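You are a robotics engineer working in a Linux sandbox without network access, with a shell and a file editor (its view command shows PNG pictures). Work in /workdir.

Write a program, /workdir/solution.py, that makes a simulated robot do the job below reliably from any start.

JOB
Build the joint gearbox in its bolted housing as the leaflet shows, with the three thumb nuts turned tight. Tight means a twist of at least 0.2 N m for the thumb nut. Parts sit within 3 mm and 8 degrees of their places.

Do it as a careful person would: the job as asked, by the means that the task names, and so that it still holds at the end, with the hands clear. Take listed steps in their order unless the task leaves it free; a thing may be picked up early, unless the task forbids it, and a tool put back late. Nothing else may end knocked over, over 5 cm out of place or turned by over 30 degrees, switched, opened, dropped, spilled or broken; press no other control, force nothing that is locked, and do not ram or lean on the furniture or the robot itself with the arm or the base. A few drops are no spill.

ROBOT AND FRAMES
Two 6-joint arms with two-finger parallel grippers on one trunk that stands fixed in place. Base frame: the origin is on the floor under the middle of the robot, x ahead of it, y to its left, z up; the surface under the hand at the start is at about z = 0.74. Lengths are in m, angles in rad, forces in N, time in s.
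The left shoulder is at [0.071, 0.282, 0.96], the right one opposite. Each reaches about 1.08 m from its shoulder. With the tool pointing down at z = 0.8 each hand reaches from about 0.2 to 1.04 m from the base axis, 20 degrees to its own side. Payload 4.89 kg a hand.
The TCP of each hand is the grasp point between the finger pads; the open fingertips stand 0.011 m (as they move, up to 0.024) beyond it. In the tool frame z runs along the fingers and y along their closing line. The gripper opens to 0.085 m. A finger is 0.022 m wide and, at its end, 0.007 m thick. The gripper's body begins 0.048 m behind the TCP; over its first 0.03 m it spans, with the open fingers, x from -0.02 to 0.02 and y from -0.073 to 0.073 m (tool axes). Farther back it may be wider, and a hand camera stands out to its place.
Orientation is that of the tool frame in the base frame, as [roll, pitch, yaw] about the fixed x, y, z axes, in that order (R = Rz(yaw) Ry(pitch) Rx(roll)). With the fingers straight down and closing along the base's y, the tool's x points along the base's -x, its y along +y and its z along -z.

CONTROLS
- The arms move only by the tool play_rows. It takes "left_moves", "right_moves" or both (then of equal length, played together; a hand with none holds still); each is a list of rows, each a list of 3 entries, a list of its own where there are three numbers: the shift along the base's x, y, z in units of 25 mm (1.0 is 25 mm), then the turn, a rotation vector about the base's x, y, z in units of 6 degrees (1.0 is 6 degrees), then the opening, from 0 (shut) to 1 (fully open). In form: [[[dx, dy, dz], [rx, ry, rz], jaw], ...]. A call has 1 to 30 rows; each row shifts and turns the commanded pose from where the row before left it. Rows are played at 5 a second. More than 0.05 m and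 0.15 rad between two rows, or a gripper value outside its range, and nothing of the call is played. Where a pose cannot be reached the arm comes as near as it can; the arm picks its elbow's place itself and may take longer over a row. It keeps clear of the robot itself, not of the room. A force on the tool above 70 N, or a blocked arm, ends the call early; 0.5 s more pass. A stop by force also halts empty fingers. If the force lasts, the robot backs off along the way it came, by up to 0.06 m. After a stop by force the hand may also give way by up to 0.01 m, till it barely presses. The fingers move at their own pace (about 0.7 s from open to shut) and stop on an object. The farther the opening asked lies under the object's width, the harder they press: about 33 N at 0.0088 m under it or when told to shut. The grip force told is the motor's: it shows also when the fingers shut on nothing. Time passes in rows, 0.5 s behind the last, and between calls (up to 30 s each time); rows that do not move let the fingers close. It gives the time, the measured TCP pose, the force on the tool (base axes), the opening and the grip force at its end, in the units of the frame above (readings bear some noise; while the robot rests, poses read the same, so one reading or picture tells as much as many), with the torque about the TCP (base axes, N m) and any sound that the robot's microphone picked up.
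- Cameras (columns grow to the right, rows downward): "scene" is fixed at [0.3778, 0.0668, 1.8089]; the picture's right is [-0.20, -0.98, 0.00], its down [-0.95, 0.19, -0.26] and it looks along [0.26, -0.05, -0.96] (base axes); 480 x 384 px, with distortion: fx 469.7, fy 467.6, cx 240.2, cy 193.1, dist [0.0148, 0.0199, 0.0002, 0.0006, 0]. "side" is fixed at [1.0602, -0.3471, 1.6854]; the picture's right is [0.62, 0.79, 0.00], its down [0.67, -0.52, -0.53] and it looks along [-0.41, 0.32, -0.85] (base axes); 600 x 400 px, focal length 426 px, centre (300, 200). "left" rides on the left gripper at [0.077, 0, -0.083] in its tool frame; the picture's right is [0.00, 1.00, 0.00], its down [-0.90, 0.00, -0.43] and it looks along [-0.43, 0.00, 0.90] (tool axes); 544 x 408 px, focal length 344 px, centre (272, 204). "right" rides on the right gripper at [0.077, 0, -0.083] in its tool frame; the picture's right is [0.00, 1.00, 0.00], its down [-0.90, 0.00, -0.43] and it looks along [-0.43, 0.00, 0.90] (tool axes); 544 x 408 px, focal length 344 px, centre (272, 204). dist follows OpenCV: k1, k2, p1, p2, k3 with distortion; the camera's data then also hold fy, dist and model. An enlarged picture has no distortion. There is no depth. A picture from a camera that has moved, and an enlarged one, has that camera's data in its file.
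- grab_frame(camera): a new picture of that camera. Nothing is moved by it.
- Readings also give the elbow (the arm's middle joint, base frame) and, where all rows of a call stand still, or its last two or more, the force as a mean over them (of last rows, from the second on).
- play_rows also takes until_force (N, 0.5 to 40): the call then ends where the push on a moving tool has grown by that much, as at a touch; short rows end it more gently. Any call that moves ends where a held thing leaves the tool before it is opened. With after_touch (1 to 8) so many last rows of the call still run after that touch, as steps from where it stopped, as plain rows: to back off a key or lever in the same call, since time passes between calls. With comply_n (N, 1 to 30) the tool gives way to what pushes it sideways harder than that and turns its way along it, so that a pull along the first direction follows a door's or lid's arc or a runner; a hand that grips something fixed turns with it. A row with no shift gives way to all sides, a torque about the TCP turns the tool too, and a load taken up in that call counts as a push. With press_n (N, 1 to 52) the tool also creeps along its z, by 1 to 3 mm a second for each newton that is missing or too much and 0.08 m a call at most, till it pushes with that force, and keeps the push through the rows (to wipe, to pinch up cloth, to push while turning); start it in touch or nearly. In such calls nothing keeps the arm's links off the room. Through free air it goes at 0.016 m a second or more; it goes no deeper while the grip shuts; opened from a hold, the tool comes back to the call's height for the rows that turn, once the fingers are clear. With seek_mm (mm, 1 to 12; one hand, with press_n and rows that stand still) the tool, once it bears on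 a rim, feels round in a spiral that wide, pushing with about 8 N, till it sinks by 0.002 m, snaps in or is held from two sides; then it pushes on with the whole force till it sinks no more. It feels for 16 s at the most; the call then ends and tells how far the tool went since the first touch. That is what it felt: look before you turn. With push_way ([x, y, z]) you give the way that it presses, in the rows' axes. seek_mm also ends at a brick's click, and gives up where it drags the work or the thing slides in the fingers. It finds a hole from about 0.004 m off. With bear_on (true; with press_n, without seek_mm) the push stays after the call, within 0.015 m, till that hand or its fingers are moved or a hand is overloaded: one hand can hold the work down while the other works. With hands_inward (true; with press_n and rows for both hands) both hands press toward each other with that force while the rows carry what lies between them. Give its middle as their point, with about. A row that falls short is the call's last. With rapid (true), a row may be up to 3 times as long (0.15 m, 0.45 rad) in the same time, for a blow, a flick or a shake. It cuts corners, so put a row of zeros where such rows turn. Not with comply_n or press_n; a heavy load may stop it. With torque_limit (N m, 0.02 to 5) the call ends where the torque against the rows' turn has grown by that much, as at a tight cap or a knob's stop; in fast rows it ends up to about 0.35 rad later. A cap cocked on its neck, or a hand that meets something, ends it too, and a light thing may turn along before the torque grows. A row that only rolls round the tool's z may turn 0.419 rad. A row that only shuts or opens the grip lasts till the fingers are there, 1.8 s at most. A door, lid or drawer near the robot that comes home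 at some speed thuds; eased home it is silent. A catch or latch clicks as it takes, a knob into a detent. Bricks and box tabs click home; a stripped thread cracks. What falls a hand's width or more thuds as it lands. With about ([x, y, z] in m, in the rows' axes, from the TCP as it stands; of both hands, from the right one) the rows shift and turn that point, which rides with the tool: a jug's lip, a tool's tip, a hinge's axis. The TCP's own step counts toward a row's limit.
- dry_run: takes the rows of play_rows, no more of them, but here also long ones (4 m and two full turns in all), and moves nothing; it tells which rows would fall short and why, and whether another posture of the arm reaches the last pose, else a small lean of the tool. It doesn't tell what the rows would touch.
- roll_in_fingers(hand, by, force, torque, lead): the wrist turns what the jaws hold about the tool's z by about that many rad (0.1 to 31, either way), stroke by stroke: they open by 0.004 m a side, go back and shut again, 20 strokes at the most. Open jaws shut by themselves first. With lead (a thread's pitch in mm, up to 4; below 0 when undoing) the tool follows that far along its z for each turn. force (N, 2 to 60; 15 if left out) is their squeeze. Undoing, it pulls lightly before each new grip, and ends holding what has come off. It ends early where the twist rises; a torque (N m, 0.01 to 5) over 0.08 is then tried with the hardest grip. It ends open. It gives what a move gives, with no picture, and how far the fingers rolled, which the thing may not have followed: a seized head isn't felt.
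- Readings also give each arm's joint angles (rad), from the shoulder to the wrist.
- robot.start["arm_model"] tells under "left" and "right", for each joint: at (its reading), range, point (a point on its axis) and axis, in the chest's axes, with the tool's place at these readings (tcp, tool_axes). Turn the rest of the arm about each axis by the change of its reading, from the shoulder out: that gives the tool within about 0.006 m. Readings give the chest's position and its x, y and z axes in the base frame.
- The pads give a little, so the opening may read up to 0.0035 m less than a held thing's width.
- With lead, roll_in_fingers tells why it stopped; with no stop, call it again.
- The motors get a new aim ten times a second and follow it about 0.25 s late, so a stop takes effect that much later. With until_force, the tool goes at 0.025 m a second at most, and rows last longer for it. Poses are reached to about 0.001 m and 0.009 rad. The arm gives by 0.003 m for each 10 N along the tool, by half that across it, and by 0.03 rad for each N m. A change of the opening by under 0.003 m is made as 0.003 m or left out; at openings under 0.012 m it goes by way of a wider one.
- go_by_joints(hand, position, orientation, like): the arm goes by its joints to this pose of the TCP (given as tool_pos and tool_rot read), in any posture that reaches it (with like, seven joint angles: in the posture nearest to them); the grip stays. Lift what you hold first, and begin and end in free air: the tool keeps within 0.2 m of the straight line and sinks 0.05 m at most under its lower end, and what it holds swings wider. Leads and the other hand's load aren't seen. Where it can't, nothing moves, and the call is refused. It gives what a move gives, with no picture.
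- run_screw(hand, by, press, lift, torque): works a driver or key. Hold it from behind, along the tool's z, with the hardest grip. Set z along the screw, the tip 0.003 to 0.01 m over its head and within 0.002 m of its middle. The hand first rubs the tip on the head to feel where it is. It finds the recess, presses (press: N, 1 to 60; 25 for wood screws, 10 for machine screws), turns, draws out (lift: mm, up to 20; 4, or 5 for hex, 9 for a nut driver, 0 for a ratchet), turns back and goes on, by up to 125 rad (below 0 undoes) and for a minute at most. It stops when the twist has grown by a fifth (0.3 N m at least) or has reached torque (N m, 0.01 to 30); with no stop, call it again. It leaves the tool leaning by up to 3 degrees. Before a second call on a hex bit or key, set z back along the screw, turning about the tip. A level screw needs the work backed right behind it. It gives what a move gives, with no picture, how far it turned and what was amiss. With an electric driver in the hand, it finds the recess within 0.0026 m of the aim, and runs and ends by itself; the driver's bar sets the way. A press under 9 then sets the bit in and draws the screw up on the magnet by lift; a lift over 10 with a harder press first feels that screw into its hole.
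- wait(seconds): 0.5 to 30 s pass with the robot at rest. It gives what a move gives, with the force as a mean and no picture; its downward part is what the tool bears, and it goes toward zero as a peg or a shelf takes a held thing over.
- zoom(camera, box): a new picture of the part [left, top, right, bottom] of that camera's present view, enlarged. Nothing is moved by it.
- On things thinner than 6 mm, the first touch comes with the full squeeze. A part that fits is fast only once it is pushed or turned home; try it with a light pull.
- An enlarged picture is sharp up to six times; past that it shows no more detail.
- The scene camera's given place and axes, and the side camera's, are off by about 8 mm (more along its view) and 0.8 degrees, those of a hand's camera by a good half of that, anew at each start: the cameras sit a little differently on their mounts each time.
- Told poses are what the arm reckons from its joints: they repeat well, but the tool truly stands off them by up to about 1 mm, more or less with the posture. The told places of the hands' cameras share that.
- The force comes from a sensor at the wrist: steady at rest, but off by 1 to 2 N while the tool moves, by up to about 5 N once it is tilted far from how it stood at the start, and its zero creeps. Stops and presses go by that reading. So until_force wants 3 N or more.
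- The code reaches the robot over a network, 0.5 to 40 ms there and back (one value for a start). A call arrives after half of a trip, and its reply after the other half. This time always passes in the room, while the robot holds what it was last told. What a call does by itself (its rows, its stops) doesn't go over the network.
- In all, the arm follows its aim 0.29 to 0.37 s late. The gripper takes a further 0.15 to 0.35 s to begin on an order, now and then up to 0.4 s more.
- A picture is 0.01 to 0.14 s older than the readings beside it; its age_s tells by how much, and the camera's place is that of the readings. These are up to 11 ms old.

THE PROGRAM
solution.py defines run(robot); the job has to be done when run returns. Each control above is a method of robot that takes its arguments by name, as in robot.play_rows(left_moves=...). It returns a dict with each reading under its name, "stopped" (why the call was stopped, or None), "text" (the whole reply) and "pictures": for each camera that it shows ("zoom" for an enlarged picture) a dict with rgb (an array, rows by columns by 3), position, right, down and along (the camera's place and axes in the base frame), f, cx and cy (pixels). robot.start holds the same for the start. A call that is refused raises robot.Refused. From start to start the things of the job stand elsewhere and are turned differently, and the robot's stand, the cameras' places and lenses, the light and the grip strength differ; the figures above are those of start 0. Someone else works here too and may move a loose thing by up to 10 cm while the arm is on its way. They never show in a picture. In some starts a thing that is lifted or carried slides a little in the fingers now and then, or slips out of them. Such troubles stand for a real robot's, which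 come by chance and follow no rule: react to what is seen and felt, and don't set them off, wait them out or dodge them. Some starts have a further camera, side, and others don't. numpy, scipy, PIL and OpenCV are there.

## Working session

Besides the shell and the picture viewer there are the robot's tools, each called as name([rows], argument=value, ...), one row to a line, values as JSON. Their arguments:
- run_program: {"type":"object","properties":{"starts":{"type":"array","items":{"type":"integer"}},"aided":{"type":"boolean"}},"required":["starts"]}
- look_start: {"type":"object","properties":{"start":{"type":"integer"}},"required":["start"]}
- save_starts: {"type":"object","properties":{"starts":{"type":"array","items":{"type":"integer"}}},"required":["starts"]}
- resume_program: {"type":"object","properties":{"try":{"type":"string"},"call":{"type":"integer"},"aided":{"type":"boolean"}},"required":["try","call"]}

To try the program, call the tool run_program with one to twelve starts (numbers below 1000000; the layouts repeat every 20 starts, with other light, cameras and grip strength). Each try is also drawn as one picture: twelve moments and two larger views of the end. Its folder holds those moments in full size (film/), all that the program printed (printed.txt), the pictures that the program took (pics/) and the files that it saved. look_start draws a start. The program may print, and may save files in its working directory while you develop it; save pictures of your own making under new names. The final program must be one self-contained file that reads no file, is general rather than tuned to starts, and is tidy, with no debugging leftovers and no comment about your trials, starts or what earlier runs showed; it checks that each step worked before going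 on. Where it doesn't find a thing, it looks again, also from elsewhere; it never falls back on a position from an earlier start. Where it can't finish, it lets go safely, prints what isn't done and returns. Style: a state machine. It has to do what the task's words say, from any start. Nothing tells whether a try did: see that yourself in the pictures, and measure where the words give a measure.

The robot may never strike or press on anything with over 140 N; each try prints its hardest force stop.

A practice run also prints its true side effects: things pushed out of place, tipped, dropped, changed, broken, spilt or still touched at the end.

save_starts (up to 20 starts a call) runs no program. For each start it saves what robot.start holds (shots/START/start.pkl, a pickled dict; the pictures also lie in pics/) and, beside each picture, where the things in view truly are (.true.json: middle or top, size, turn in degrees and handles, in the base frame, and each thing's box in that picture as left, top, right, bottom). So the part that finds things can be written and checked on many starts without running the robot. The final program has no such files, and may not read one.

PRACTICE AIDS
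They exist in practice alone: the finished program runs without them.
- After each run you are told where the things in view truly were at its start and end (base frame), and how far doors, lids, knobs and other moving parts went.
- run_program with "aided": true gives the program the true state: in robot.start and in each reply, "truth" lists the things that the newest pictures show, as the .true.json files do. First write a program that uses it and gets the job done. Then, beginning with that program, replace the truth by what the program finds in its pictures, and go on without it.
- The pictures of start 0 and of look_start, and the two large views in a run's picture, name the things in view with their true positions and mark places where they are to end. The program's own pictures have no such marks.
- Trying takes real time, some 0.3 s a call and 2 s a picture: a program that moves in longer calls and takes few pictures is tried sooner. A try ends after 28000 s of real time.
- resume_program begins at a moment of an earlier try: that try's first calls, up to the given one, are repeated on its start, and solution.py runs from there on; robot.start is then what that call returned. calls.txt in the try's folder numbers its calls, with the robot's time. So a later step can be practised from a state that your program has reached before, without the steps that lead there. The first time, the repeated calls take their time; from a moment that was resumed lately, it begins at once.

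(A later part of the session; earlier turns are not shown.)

run_program(starts=[9,10,11,13,14,15,16,17,18,19])

```text
start 9: the program ran to its end; ended at 306 s after 223 calls; force stops 0; side effects: none; picture: runs/013_start9/film.png
truly, at the start (base frame, m): ring pin middle [0.709, 0.186, 0.76], turned 37.0 degrees; ring pin middle [0.446, 0.262, 0.76], turned -55.0 degrees; ring pin middle [0.736, 0.226, 0.76], turned 155.0 degrees; ring pin middle [0.458, 0.102, 0.76], turned -15.0 degrees; ring pin middle [0.638, 0.426, 0.76], turned 122.0 degrees; ring pin middle [0.457, 0.192, 0.76], turned -75.0 degrees; ring pin middle [0.547, 0.201, 0.76], turned -101.0 degrees; ring pin middle [0.786, 0.109, 0.76], turned 146.0 degrees; ring pin middle [0.599, 0.455, 0.76], turned -50.0 degrees; cam middle [0.528, 0.314, 0.75], turned -55.0 degrees; lobed disc middle [0.51, 0.453, 0.749], turned 59.0 degrees; output flange middle [0.604, -0.227, 0.764], turned -90.0 degrees; gearbox cover middle [0.567, -0.072, 0.749], turned -156.0 degrees; spacer middle [0.435, -0.153, 0.754], turned 77.0 degrees; spacer middle [0.489, -0.255, 0.754], turned -36.0 degrees; spacer middle [0.512, -0.214, 0.754], turned -68.0 degrees
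truly, at the end (base frame, m): ring pin middle [0.583, 0.146, 0.78], turned 57.0 degrees; ring pin middle [0.569, 0.064, 0.78], turned -75.0 degrees; ring pin middle [0.705, 0.23, 0.746], turned 81.0 degrees; ring pin middle [0.642, 0.124, 0.78], turned -5.0 degrees; ring pin middle [0.558, 0.124, 0.78], turned 88.0 degrees; ring pin middle [0.6, 0.052, 0.78], turned -85.0 degrees; ring pin middle [0.616, 0.145, 0.78], turned -104.0 degrees; ring pin middle [0.553, 0.092, 0.78], turned 95.0 degrees; ring pin middle [0.631, 0.064, 0.78], turned -90.0 degrees; cam middle [0.528, 0.314, 0.75], turned -55.0 degrees; lobed disc middle [0.51, 0.453, 0.749], turned 59.0 degrees; output flange middle [0.604, -0.227, 0.764], turned -90.0 degrees; gearbox cover middle [0.567, -0.072, 0.749], turned -156.0 degrees; spacer middle [0.435, -0.153, 0.754], turned 77.0 degrees; spacer middle [0.489, -0.255, 0.754], turned -36.0 degrees; spacer middle [0.512, -0.214, 0.754], turned -68.0 degrees
269 s, carry: stopped in row 4 (left hand): the held thing left the tool; the commanded pose is now the measured one
298 s, choose: no ring pin in reach
304 s, choose: no ring pin in reach
Not done: 1 x ring pin, 1 x cam, 1 x lobed disc, 1 x output flange, 3 x spacer, 1 x gearbox cover, 3 x thumb nut

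start 10: the program ran to its end; ended at 1059 s after 413 calls; force stops 0; side effects: none; picture: runs/013_start10/film.png
truly, at the start (base frame, m): ring pin middle [0.517, 0.174, 0.76], turned -172.0 degrees; ring pin middle [0.504, -0.134, 0.76], turned 150.0 degrees; ring pin middle [0.601, -0.007, 0.76], turned 163.0 degrees; ring pin middle [0.548, 0.146, 0.76], turned -65.0 degrees; ring pin middle [0.513, 0.028, 0.76], turned 56.0 degrees; ring pin middle [0.559, 0.209, 0.76], turned -85.0 degrees; ring pin middle [0.823, 0.183, 0.76], turned 18.0 degrees; ring pin middle [0.625, 0.105, 0.76], turned 147.0 degrees; ring pin middle [0.587, 0.217, 0.76], turned -98.0 degrees; cam middle [0.758, 0.332, 0.75], turned 44.0 degrees; lobed disc middle [0.536, 0.342, 0.749], turned -99.0 degrees; output flange middle [0.607, -0.346, 0.764], turned -16.0 degrees; gearbox cover middle [0.752, -0.17, 0.749], turned 84.0 degrees; spacer middle [0.558, 0.082, 0.754], turned -59.0 degrees; spacer middle [0.522, -0.298, 0.754], turned 138.0 degrees; spacer middle [0.759, -0.321, 0.754], turned 41.0 degrees
truly, at the end (base frame, m): ring pin middle [0.659, 0.024, 0.78], turned 178.0 degrees; ring pin middle [0.7, -0.048, 0.78], turned 170.0 degrees; ring pin middle [0.747, -0.009, 0.78], turned 73.0 degrees; ring pin middle [0.731, -0.037, 0.78], turned -76.0 degrees; ring pin middle [0.742, 0.024, 0.78], turned 66.0 degrees; ring pin middle [0.717, 0.045, 0.78], turned -95.0 degrees; ring pin middle [0.653, -0.009, 0.78], turned -52.0 degrees; ring pin middle [0.684, 0.045, 0.78], turned -133.0 degrees; ring pin middle [0.669, -0.037, 0.78], turned -118.0 degrees; cam middle [0.7, -0.003, 0.782], turned -90.0 degrees; lobed disc middle [0.7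, -0.003, 0.781], turned -180.0 degrees; output flange middle [0.7, 0.0, 0.798], turned 0.0 degrees; gearbox cover middle [0.711, -0.006, 0.809], turned 150.0 degrees; spacer middle [0.701, 0.069, 0.786], turned 1.0 degrees; spacer middle [0.64, -0.035, 0.786], turned 168.0 degrees; spacer middle [0.759, -0.034, 0.786], turned 10.0 degrees
The gearbox is built.

start 11: the program ran to its end; ended at 1089 s after 407 calls; force stops 0; side effects: none; picture: runs/013_start11/film.png
truly, at the start (base frame, m): ring pin middle [0.454, 0.339, 0.76], turned 124.0 degrees; ring pin middle [0.419, 0.282, 0.76], turned 94.0 degrees; ring pin middle [0.538, 0.108, 0.76], turned 30.0 degrees; ring pin middle [0.7, 0.231, 0.76], turned 38.0 degrees; ring pin middle [0.677, -0.021, 0.76], turned -139.0 degrees; ring pin middle [0.651, 0.191, 0.76], turned 165.0 degrees; ring pin middle [0.454, 0.285, 0.76], turned -46.0 degrees; ring pin middle [0.323, 0.224, 0.76], turned 58.0 degrees; ring pin middle [0.428, -0.061, 0.76], turned -152.0 degrees; cam middle [0.552, 0.35, 0.75], turned 156.0 degrees; lobed disc middle [0.429, 0.118, 0.749], turned 93.0 degrees; output flange middle [0.503, -0.471, 0.764], turned 33.0 degrees; gearbox cover middle [0.574, -0.17, 0.749], turned 82.0 degrees; spacer middle [0.532, -0.38, 0.754], turned -143.0 degrees; spacer middle [0.388, 0.02, 0.754], turned -129.0 degrees; spacer middle [0.453, -0.103, 0.754], turned 62.0 degrees
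truly, at the end (base frame, m): ring pin middle [0.519, -0.037, 0.78], turned 89.0 degrees; ring pin middle [0.509, 0.024, 0.78], turned 64.0 degrees; ring pin middle [0.534, 0.045, 0.78], turned 100.0 degrees; ring pin middle [0.503, -0.008, 0.78], turned -32.0 degrees; ring pin middle [0.581, -0.037, 0.78], turned -89.0 degrees; ring pin middle [0.591, 0.024, 0.78], turned 135.0 degrees; ring pin middle [0.597, -0.008, 0.78], turned -76.0 degrees; ring pin middle [0.55, -0.048, 0.78], turned 39.0 degrees; ring pin middle [0.567, 0.045, 0.78], turned -132.0 degrees; cam middle [0.55, -0.003, 0.782], turned -89.0 degrees; lobed disc middle [0.55, -0.002, 0.781], turned 45.0 degrees; output flange middle [0.55, 0.0, 0.798], turned 90.0 degrees; gearbox cover middle [0.56, -0.006, 0.809], turned 150.0 degrees; spacer middle [0.49, -0.035, 0.786], turned -103.0 degrees; spacer middle [0.609, -0.035, 0.786], turned 161.0 degrees; spacer middle [0.55, 0.07, 0.786], turned 112.0 degrees
The gearbox is built.

start 13: the program ran to its end; ended at 347 s after 238 calls; force stops 0; side effects: gb cam on the floor; picture: runs/013_start13/film.png
truly, at the start (base frame, m): ring pin middle [0.481, 0.212, 0.76], turned 29.0 degrees; ring pin middle [0.602, 0.411, 0.76], turned 100.0 degrees; ring pin middle [0.442, 0.416, 0.76], turned -28.0 degrees; ring pin middle [0.701, 0.443, 0.76], turned -68.0 degrees; ring pin middle [0.629, 0.271, 0.76], turned 156.0 degrees; ring pin middle [0.489, 0.046, 0.76], turned -25.0 degrees; ring pin middle [0.7, 0.249, 0.76], turned -57.0 degrees; ring pin middle [0.811, 0.273, 0.76], turned -28.0 degrees; ring pin middle [0.85, 0.431, 0.76], turned 159.0 degrees; cam middle [0.48, 0.152, 0.75], turned -81.0 degrees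; lobed disc middle [0.593, 0.523, 0.749], turned 121.0 degrees; output flange middle [0.778, 0.173, 0.764], turned 133.0 degrees; gearbox cover middle [0.719, -0.088, 0.749], turned 70.0 degrees; spacer middle [0.616, -0.259, 0.754], turned 134.0 degrees; spacer middle [0.918, -0.155, 0.754], turned -77.0 degrees; spacer middle [0.505, -0.066, 0.754], turned -170.0 degrees
truly, at the end (base frame, m): ring pin middle [0.608, 0.174, 0.78], turned 29.0 degrees; ring pin middle [0.65, 0.102, 0.78], turned 70.0 degrees; ring pin middle [0.692, 0.174, 0.78], turned -65.0 degrees; ring pin middle [0.667, 0.195, 0.78], turned -98.0 degrees; ring pin middle [0.681, 0.113, 0.78], turned 146.0 degrees; ring pin middle [0.619, 0.113, 0.78], turned -15.0 degrees; ring pin middle [0.633, 0.195, 0.78], turned -77.0 degrees; ring pin middle [0.697, 0.142, 0.78], turned -98.0 degrees; ring pin middle [0.603, 0.142, 0.78], turned 69.0 degrees; cam middle [1.122, -1.07, 0.012], turned 130.0 degrees; lobed disc middle [0.593, 0.523, 0.749], turned 121.0 degrees; output flange middle [0.778, 0.173, 0.764], turned 133.0 degrees; gearbox cover middle [0.719, -0.088, 0.749], turned 70.0 degrees; spacer middle [0.616, -0.259, 0.754], turned 134.0 degrees; spacer middle [0.918, -0.155, 0.754], turned -77.0 degrees; spacer middle [0.505, -0.066, 0.754], turned -170.0 degrees
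339 s, carry: stopped in row 4 (left hand): the held thing left the tool; the commanded pose is now the measured one
345 s, choose: no cam in reach
Not done: 1 x cam, 1 x lobed disc, 1 x output flange, 3 x spacer, 1 x gearbox cover, 3 x thumb nut

start 14: the program ran to its end; ended at 1078 s after 408 calls; force stops 0; side effects: none; picture: runs/013_start14/film.png
truly, at the start (base frame, m): ring pin middle [0.558, 0.504, 0.76], turned 34.0 degrees; ring pin middle [0.74, 0.214, 0.76], turned -56.0 degrees; ring pin middle [0.749, 0.427, 0.76], turned 36.0 degrees; ring pin middle [0.771, 0.364, 0.76], turned -39.0 degrees; ring pin middle [0.523, 0.227, 0.76], turned 173.0 degrees; ring pin middle [0.647, -0.002, 0.76], turned 39.0 degrees; ring pin middle [0.558, 0.28, 0.76], turned 118.0 degrees; ring pin middle [0.75, 0.153, 0.76], turned 64.0 degrees; ring pin middle [0.522, 0.289, 0.76], turned -15.0 degrees; cam middle [0.507, 0.177, 0.75], turned -63.0 degrees; lobed disc middle [0.531, 0.377, 0.749], turned 50.0 degrees; output flange middle [0.501, 0.085, 0.764], turned 46.0 degrees; gearbox cover middle [0.671, -0.146, 0.748], turned 99.0 degrees; spacer middle [0.78, -0.041, 0.754], turned 92.0 degrees; spacer middle [0.563, -0.079, 0.754], turned 82.0 degrees; spacer middle [0.56, -0.203, 0.754], turned -121.0 degrees
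truly, at the end (base frame, m): ring pin middle [0.692, 0.124, 0.78], turned -7.0 degrees; ring pin middle [0.667, 0.145, 0.78], turned -67.0 degrees; ring pin middle [0.619, 0.063, 0.78], turned 13.0 degrees; ring pin middle [0.633, 0.145, 0.78], turned -30.0 degrees; ring pin middle [0.609, 0.124, 0.78], turned 163.0 degrees; ring pin middle [0.697, 0.091, 0.78], turned 39.0 degrees; ring pin middle [0.65, 0.052, 0.78], turned 98.0 degrees; ring pin middle [0.603, 0.091, 0.78], turned -6.0 degrees; ring pin middle [0.681, 0.063, 0.78], turned -35.0 degrees; cam middle [0.65, 0.097, 0.782], turned -92.0 degrees; lobed disc middle [0.651, 0.097, 0.781], turned -45.0 degrees; output flange middle [0.65, 0.1, 0.798], turned 45.0 degrees; gearbox cover middle [0.661, 0.094, 0.809], turned 150.0 degrees; spacer middle [0.591, 0.066, 0.786], turned 102.0 degrees; spacer middle [0.71, 0.065, 0.786], turned 81.0 degrees; spacer middle [0.65, 0.169, 0.786], turned -41.0 degrees
The gearbox is built.

start 15: the program ran to its end; ended at 1101 s after 416 calls; force stops 0; side effects: none; picture: runs/013_start15/film.png
truly, at the start (base frame, m): ring pin middle [0.519, 0.205, 0.76], turned -165.0 degrees; ring pin middle [0.513, 0.314, 0.76], turned 132.0 degrees; ring pin middle [0.767, -0.014, 0.76], turned -90.0 degrees; ring pin middle [0.439, 0.254, 0.76], turned 57.0 degrees; ring pin middle [0.485, 0.27, 0.76], turned -129.0 degrees; ring pin middle [0.556, 0.313, 0.76], turned 114.0 degrees; ring pin middle [0.592, 0.312, 0.76], turned -100.0 degrees; ring pin middle [0.515, 0.155, 0.76], turned -166.0 degrees; ring pin middle [0.773, 0.194, 0.76], turned -62.0 degrees; cam middle [0.812, 0.297, 0.75], turned -8.0 degrees; lobed disc middle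 [0.605, 0.502, 0.749], turned -153.0 degrees; output flange middle [0.492, -0.002, 0.764], turned -10.0 degrees; gearbox cover middle [0.642, -0.039, 0.749], turned 179.0 degrees; spacer middle [0.493, 0.091, 0.754], turned -5.0 degrees; spacer middle [0.806, 0.104, 0.754], turned 156.0 degrees; spacer middle [0.464, -0.136, 0.754], turned -128.0 degrees
truly, at the end (base frame, m): ring pin middle [0.691, 0.174, 0.78], turned -165.0 degrees; ring pin middle [0.619, 0.113, 0.78], turned 112.0 degrees; ring pin middle [0.697, 0.142, 0.78], turned -150.0 degrees; ring pin middle [0.681, 0.113, 0.78], turned 47.0 degrees; ring pin middle [0.608, 0.174, 0.78], turned -139.0 degrees; ring pin middle [0.65, 0.102, 0.78], turned 95.0 degrees; ring pin middle [0.634, 0.195, 0.78], turned -80.0 degrees; ring pin middle [0.666, 0.195, 0.78], turned -166.0 degrees; ring pin middle [0.603, 0.142, 0.78], turned -132.0 degrees; cam middle [0.65, 0.147, 0.782], turned -89.0 degrees; lobed disc middle [0.651, 0.147, 0.781], turned 90.0 degrees; output flange middle [0.65, 0.15, 0.798], turned 0.0 degrees; gearbox cover middle [0.661, 0.144, 0.809], turned 150.0 degrees; spacer middle [0.59, 0.115, 0.786], turned 45.0 degrees; spacer middle [0.71, 0.116, 0.786], turned 136.0 degrees; spacer middle [0.65, 0.219, 0.786], turned -154.0 degrees
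709 s, grasp: the thumb nut is not where it was
The gearbox is built.

start 16: the program ran to its end; ended at 1101 s after 434 calls; force stops 0; side effects: none; picture: runs/013_start16/film.png
truly, at the start (base frame, m): ring pin middle [0.49, 0.254, 0.76], turned -39.0 degrees; ring pin middle [0.682, 0.412, 0.76], turned -42.0 degrees; ring pin middle [0.425, 0.452, 0.76], turned -134.0 degrees; ring pin middle [0.47, 0.049, 0.76], turned 91.0 degrees; ring pin middle [0.6, 0.45, 0.76], turned -58.0 degrees; ring pin middle [0.673, 0.156, 0.76], turned 56.0 degrees; ring pin middle [0.551, 0.268, 0.76], turned -115.0 degrees; ring pin middle [0.549, 0.501, 0.76], turned 156.0 degrees; ring pin middle [0.669, 0.321, 0.76], turned 121.0 degrees; cam middle [0.698, 0.48, 0.75], turned 170.0 degrees; lobed disc middle [0.369, 0.346, 0.749], turned -43.0 degrees; output flange middle [0.412, 0.201, 0.764], turned -51.0 degrees; gearbox cover middle [0.707, -0.243, 0.749], turned 22.0 degrees; spacer middle [0.474, -0.248, 0.754], turned 137.0 degrees; spacer middle [0.359, -0.184, 0.754], turned -49.0 degrees; spacer middle [0.538, 0.027, 0.754], turned -107.0 degrees
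truly, at the end (base frame, m): ring pin middle [0.519, 0.113, 0.78], turned -39.0 degrees; ring pin middle [0.534, 0.195, 0.78], turned -32.0 degrees; ring pin middle [0.509, 0.174, 0.78], turned -175.0 degrees; ring pin middle [0.597, 0.142, 0.78], turned 91.0 degrees; ring pin middle [0.592, 0.174, 0.78], turned -88.0 degrees; ring pin middle [0.503, 0.142, 0.78], turned -14.0 degrees; ring pin middle [0.55, 0.102, 0.78], turned -96.0 degrees; ring pin middle [0.581, 0.113, 0.78], turned 116.0 degrees; ring pin middle [0.567, 0.195, 0.78], turned 101.0 degrees; cam middle [0.55, 0.147, 0.782], turned -89.0 degrees; lobed disc middle [0.551, 0.147, 0.781], turned -135.0 degrees; output flange middle [0.55, 0.15, 0.798], turned -45.0 degrees; gearbox cover middle [0.54, 0.144, 0.809], turned 30.0 degrees; spacer middle [0.55, 0.218, 0.786], turned -143.0 degrees; spacer middle [0.49, 0.115, 0.786], turned -29.0 degrees; spacer middle [0.61, 0.115, 0.786], turned 3.0 degrees
414 s, grasp: the spacer is not where it was
719 s, inspect: the thumb nut is not where it was
The gearbox is built.

start 17: the program ran to its end; ended at 316 s after 222 calls; force stops 0; side effects: none; picture: runs/013_start17/film.png
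truly, at the start (base frame, m): ring pin middle [0.5, -0.015, 0.76], turned 128.0 degrees; ring pin middle [0.567, 0.283, 0.76], turned -161.0 degrees; ring pin middle [0.663, 0.363, 0.76], turned 111.0 degrees; ring pin middle [0.683, 0.431, 0.76], turned 131.0 degrees; ring pin middle [0.551, 0.236, 0.76], turned 59.0 degrees; ring pin middle [0.553, -0.159, 0.76], turned -159.0 degrees; ring pin middle [0.765, 0.055, 0.76], turned 29.0 degrees; ring pin middle [0.527, 0.389, 0.76], turned 174.0 degrees; ring pin middle [0.446, 0.218, 0.76], turned 134.0 degrees; cam middle [0.524, 0.195, 0.75], turned -168.0 degrees; lobed disc middle [0.507, 0.091, 0.749], turned 145.0 degrees; output flange middle [0.477, -0.209, 0.764], turned -118.0 degrees; gearbox cover middle [0.673, -0.159, 0.749], turned -100.0 degrees; spacer middle [0.586, -0.294, 0.754], turned -132.0 degrees; spacer middle [0.482, -0.077, 0.754], turned -13.0 degrees; spacer middle [0.853, -0.169, 0.754], turned 84.0 degrees
truly, at the end (base frame, m): ring pin middle [0.5, -0.015, 0.76], turned 128.0 degrees; ring pin middle [0.573, 0.306, 0.746], turned 161.0 degrees; ring pin middle [0.681, 0.014, 0.78], turned 82.0 degrees; ring pin middle [0.666, 0.096, 0.78], turned 102.0 degrees; ring pin middle [0.619, 0.013, 0.78], turned 39.0 degrees; ring pin middle [0.553, -0.159, 0.76], turned -159.0 degrees; ring pin middle [0.65, 0.003, 0.78], turned 29.0 degrees; ring pin middle [0.691, 0.075, 0.78], turned 149.0 degrees; ring pin middle [0.608, 0.074, 0.78], turned 124.0 degrees; cam middle [0.524, 0.195, 0.75], turned -168.0 degrees; lobed disc middle [0.507, 0.091, 0.749], turned 145.0 degrees; output flange middle [0.477, -0.209, 0.764], turned -118.0 degrees; gearbox cover middle [0.673, -0.159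, 0.749], turned -100.0 degrees; spacer middle [0.586, -0.294, 0.754], turned -132.0 degrees; spacer middle [0.482, -0.077, 0.754], turned -13.0 degrees; spacer middle [0.853, -0.169, 0.754], turned 84.0 degrees
141 s, carry: stopped in row 4 (left hand): the held thing left the tool; the commanded pose is now the measured one
211 s, carry: stopped in row 4 (left hand): the held thing left the tool; the commanded pose is now the measured one
294 s, inspect: the ring pin is not where it was
305 s, inspect: the ring pin is not where it was
316 s, inspect: the ring pin is not where it was
Not done: 3 x ring pin, 1 x cam, 1 x lobed disc, 1 x output flange, 3 x spacer, 1 x gearbox cover, 3 x thumb nut

start 18: the program ran to its end; ended at 369 s after 253 calls; force stops 0; side effects: none; picture: runs/013_start18/film.png
truly, at the start (base frame, m): ring pin middle [0.504, -0.006, 0.76], turned 78.0 degrees; ring pin middle [0.62, -0.151, 0.76], turned -168.0 degrees; ring pin middle [0.658, 0.233, 0.76], turned -132.0 degrees; ring pin middle [0.579, 0.125, 0.76], turned 96.0 degrees; ring pin middle [0.441, 0.106, 0.76], turned -10.0 degrees; ring pin middle [0.463, 0.033, 0.76], turned -132.0 degrees; ring pin middle [0.65, -0.202, 0.76], turned 8.0 degrees; ring pin middle [0.515, 0.113, 0.76], turned -62.0 degrees; ring pin middle [0.722, -0.163, 0.76], turned -116.0 degrees; cam middle [0.628, 0.059, 0.75], turned -152.0 degrees; lobed disc middle [0.53, 0.193, 0.749], turned -90.0 degrees; output flange middle [0.502, -0.352, 0.764], turned 11.0 degrees; gearbox cover middle [0.64, -0.316, 0.749], turned 174.0 degrees; spacer middle [0.499, -0.168, 0.754], turned -70.0 degrees; spacer middle [0.567, -0.159, 0.754], turned 105.0 degrees; spacer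 middle [0.53, -0.495, 0.754], turned -12.0 degrees
truly, at the end (base frame, m): ring pin middle [0.692, -0.026, 0.78], turned 88.0 degrees; ring pin middle [0.697, -0.058, 0.78], turned -138.0 degrees; ring pin middle [0.65, -0.098, 0.78], turned -142.0 degrees; ring pin middle [0.609, -0.026, 0.78], turned 86.0 degrees; ring pin middle [0.667, -0.004, 0.78], turned -10.0 degrees; ring pin middle [0.619, -0.087, 0.78], turned -132.0 degrees; ring pin middle [0.634, -0.005, 0.78], turned 28.0 degrees; ring pin middle [0.681, -0.087, 0.78], turned -72.0 degrees; ring pin middle [0.603, -0.058, 0.78], turned -46.0 degrees; cam middle [0.65, -0.053, 0.782], turned -91.0 degrees; lobed disc middle [0.641, -0.029, 0.807], turned -175.0 degrees; output flange middle [0.502, -0.352, 0.764], turned 11.0 degrees; gearbox cover middle [0.64, -0.316, 0.749], turned 174.0 degrees; spacer middle [0.499, -0.168, 0.754], turned -70.0 degrees; spacer middle [0.567, -0.159, 0.754], turned 105.0 degrees; spacer middle [0.53, -0.495, 0.754], turned -12.0 degrees
361 s, carry: stopped in row 13 (left hand): the held thing left the tool; the commanded pose is now the measured one
369 s, choose: no lobed disc in reach
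Not done: 1 x lobed disc, 1 x output flange, 3 x spacer, 1 x gearbox cover, 3 x thumb nut

start 19: the program ran to its end; ended at 1255 s after 408 calls; force stops 0; side effects: none; picture: runs/013_start19/film.png
truly, at the start (base frame, m): ring pin middle [0.345, 0.13, 0.76], turned 109.0 degrees; ring pin middle [0.496, 0.365, 0.76], turned -113.0 degrees; ring pin middle [0.406, 0.43, 0.76], turned -95.0 degrees; ring pin middle [0.612, 0.141, 0.76], turned 52.0 degrees; ring pin middle [0.306, 0.263, 0.76], turned 136.0 degrees; ring pin middle [0.454, -0.055, 0.76], turned 105.0 degrees; ring pin middle [0.622, 0.212, 0.76], turned -62.0 degrees; ring pin middle [0.568, 0.366, 0.76], turned 58.0 degrees; ring pin middle [0.373, 0.074, 0.76], turned 89.0 degrees; cam middle [0.387, -0.079, 0.75], turned -168.0 degrees; lobed disc middle [0.389, 0.219, 0.749], turned 92.0 degrees; output flange middle [0.348, -0.262, 0.764], turned 25.0 degrees; gearbox cover middle [0.573, -0.131, 0.749], turned -153.0 degrees; spacer middle [0.397, 0.004, 0.754], turned -48.0 degrees; spacer middle [0.462, -0.369, 0.754], turned -42.0 degrees; spacer middle [0.575, -0.363, 0.754], turned 156.0 degrees
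truly, at the end (base frame, m): ring pin middle [0.5, 0.002, 0.78], turned 109.0 degrees; ring pin middle [0.469, 0.013, 0.78], turned -152.0 degrees; ring pin middle [0.458, 0.075, 0.78], turned -145.0 degrees; ring pin middle [0.453, 0.042, 0.78], turned -18.0 degrees; ring pin middle [0.547, 0.042, 0.78], turned 116.0 degrees; ring pin middle [0.531, 0.014, 0.78], turned 155.0 degrees; ring pin middle [0.483, 0.095, 0.78], turned -31.0 degrees; ring pin middle [0.542, 0.074, 0.78], turned 8.0 degrees; ring pin middle [0.516, 0.095, 0.78], turned 100.0 degrees; cam middle [0.5, 0.047, 0.782], turned -90.0 degrees; lobed disc middle [0.5, 0.048, 0.781], turned 1.0 degrees; output flange middle [0.5, 0.05, 0.798], turned 45.0 degrees; gearbox cover middle [0.501, 0.062, 0.809], turned -90.0 degrees; spacer middle [0.5, 0.119, 0.786], turned 42.0 degrees; spacer middle [0.56, 0.016, 0.786], turned -63.0 degrees; spacer middle [0.44, 0.015, 0.786], turned -164.0 degrees
The gearbox is built.
```

```bash
cd /workdir && ls && ls runs | tail -30 && wc -l src/* dev/*
```

```text
data
dev
pics
runs
shots
solution.py
src
start0
007_start8
007_start9
008_start12
009_start0
009_start12
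009_start13
009_start3
009_start5
009_start8
010_start0
010_start12
011_start0
012_start1
012_start2
012_start3
012_start4
012_start5
012_start6
012_start7
012_start8
013_start10
013_start11
013_start13
013_start14
013_start15
013_start16
013_start17
013_start18
013_start19
013_start9
   91 src/10_geometry.py
   26 src/15_hand.py
  140 src/20_shapes.py
  192 src/30_vision.py
  143 src/40_arm.py
   76 src/50_housing.py
  114 src/60_parts.py
  146 src/70_chart.py
   66 src/80_plan.py
  261 src/90_job.py
   34 dev/base.py
    1 dev/build.sh
   23 dev/chk_survey.py
   31 dev/collect.py
   30 dev/dims.py
   11 dev/exp1.py
   12 dev/exp2.py
   16 dev/hooks.py
   11 dev/mont.py
   44 dev/util.py
   53 dev/v0.py
 1521 total
```

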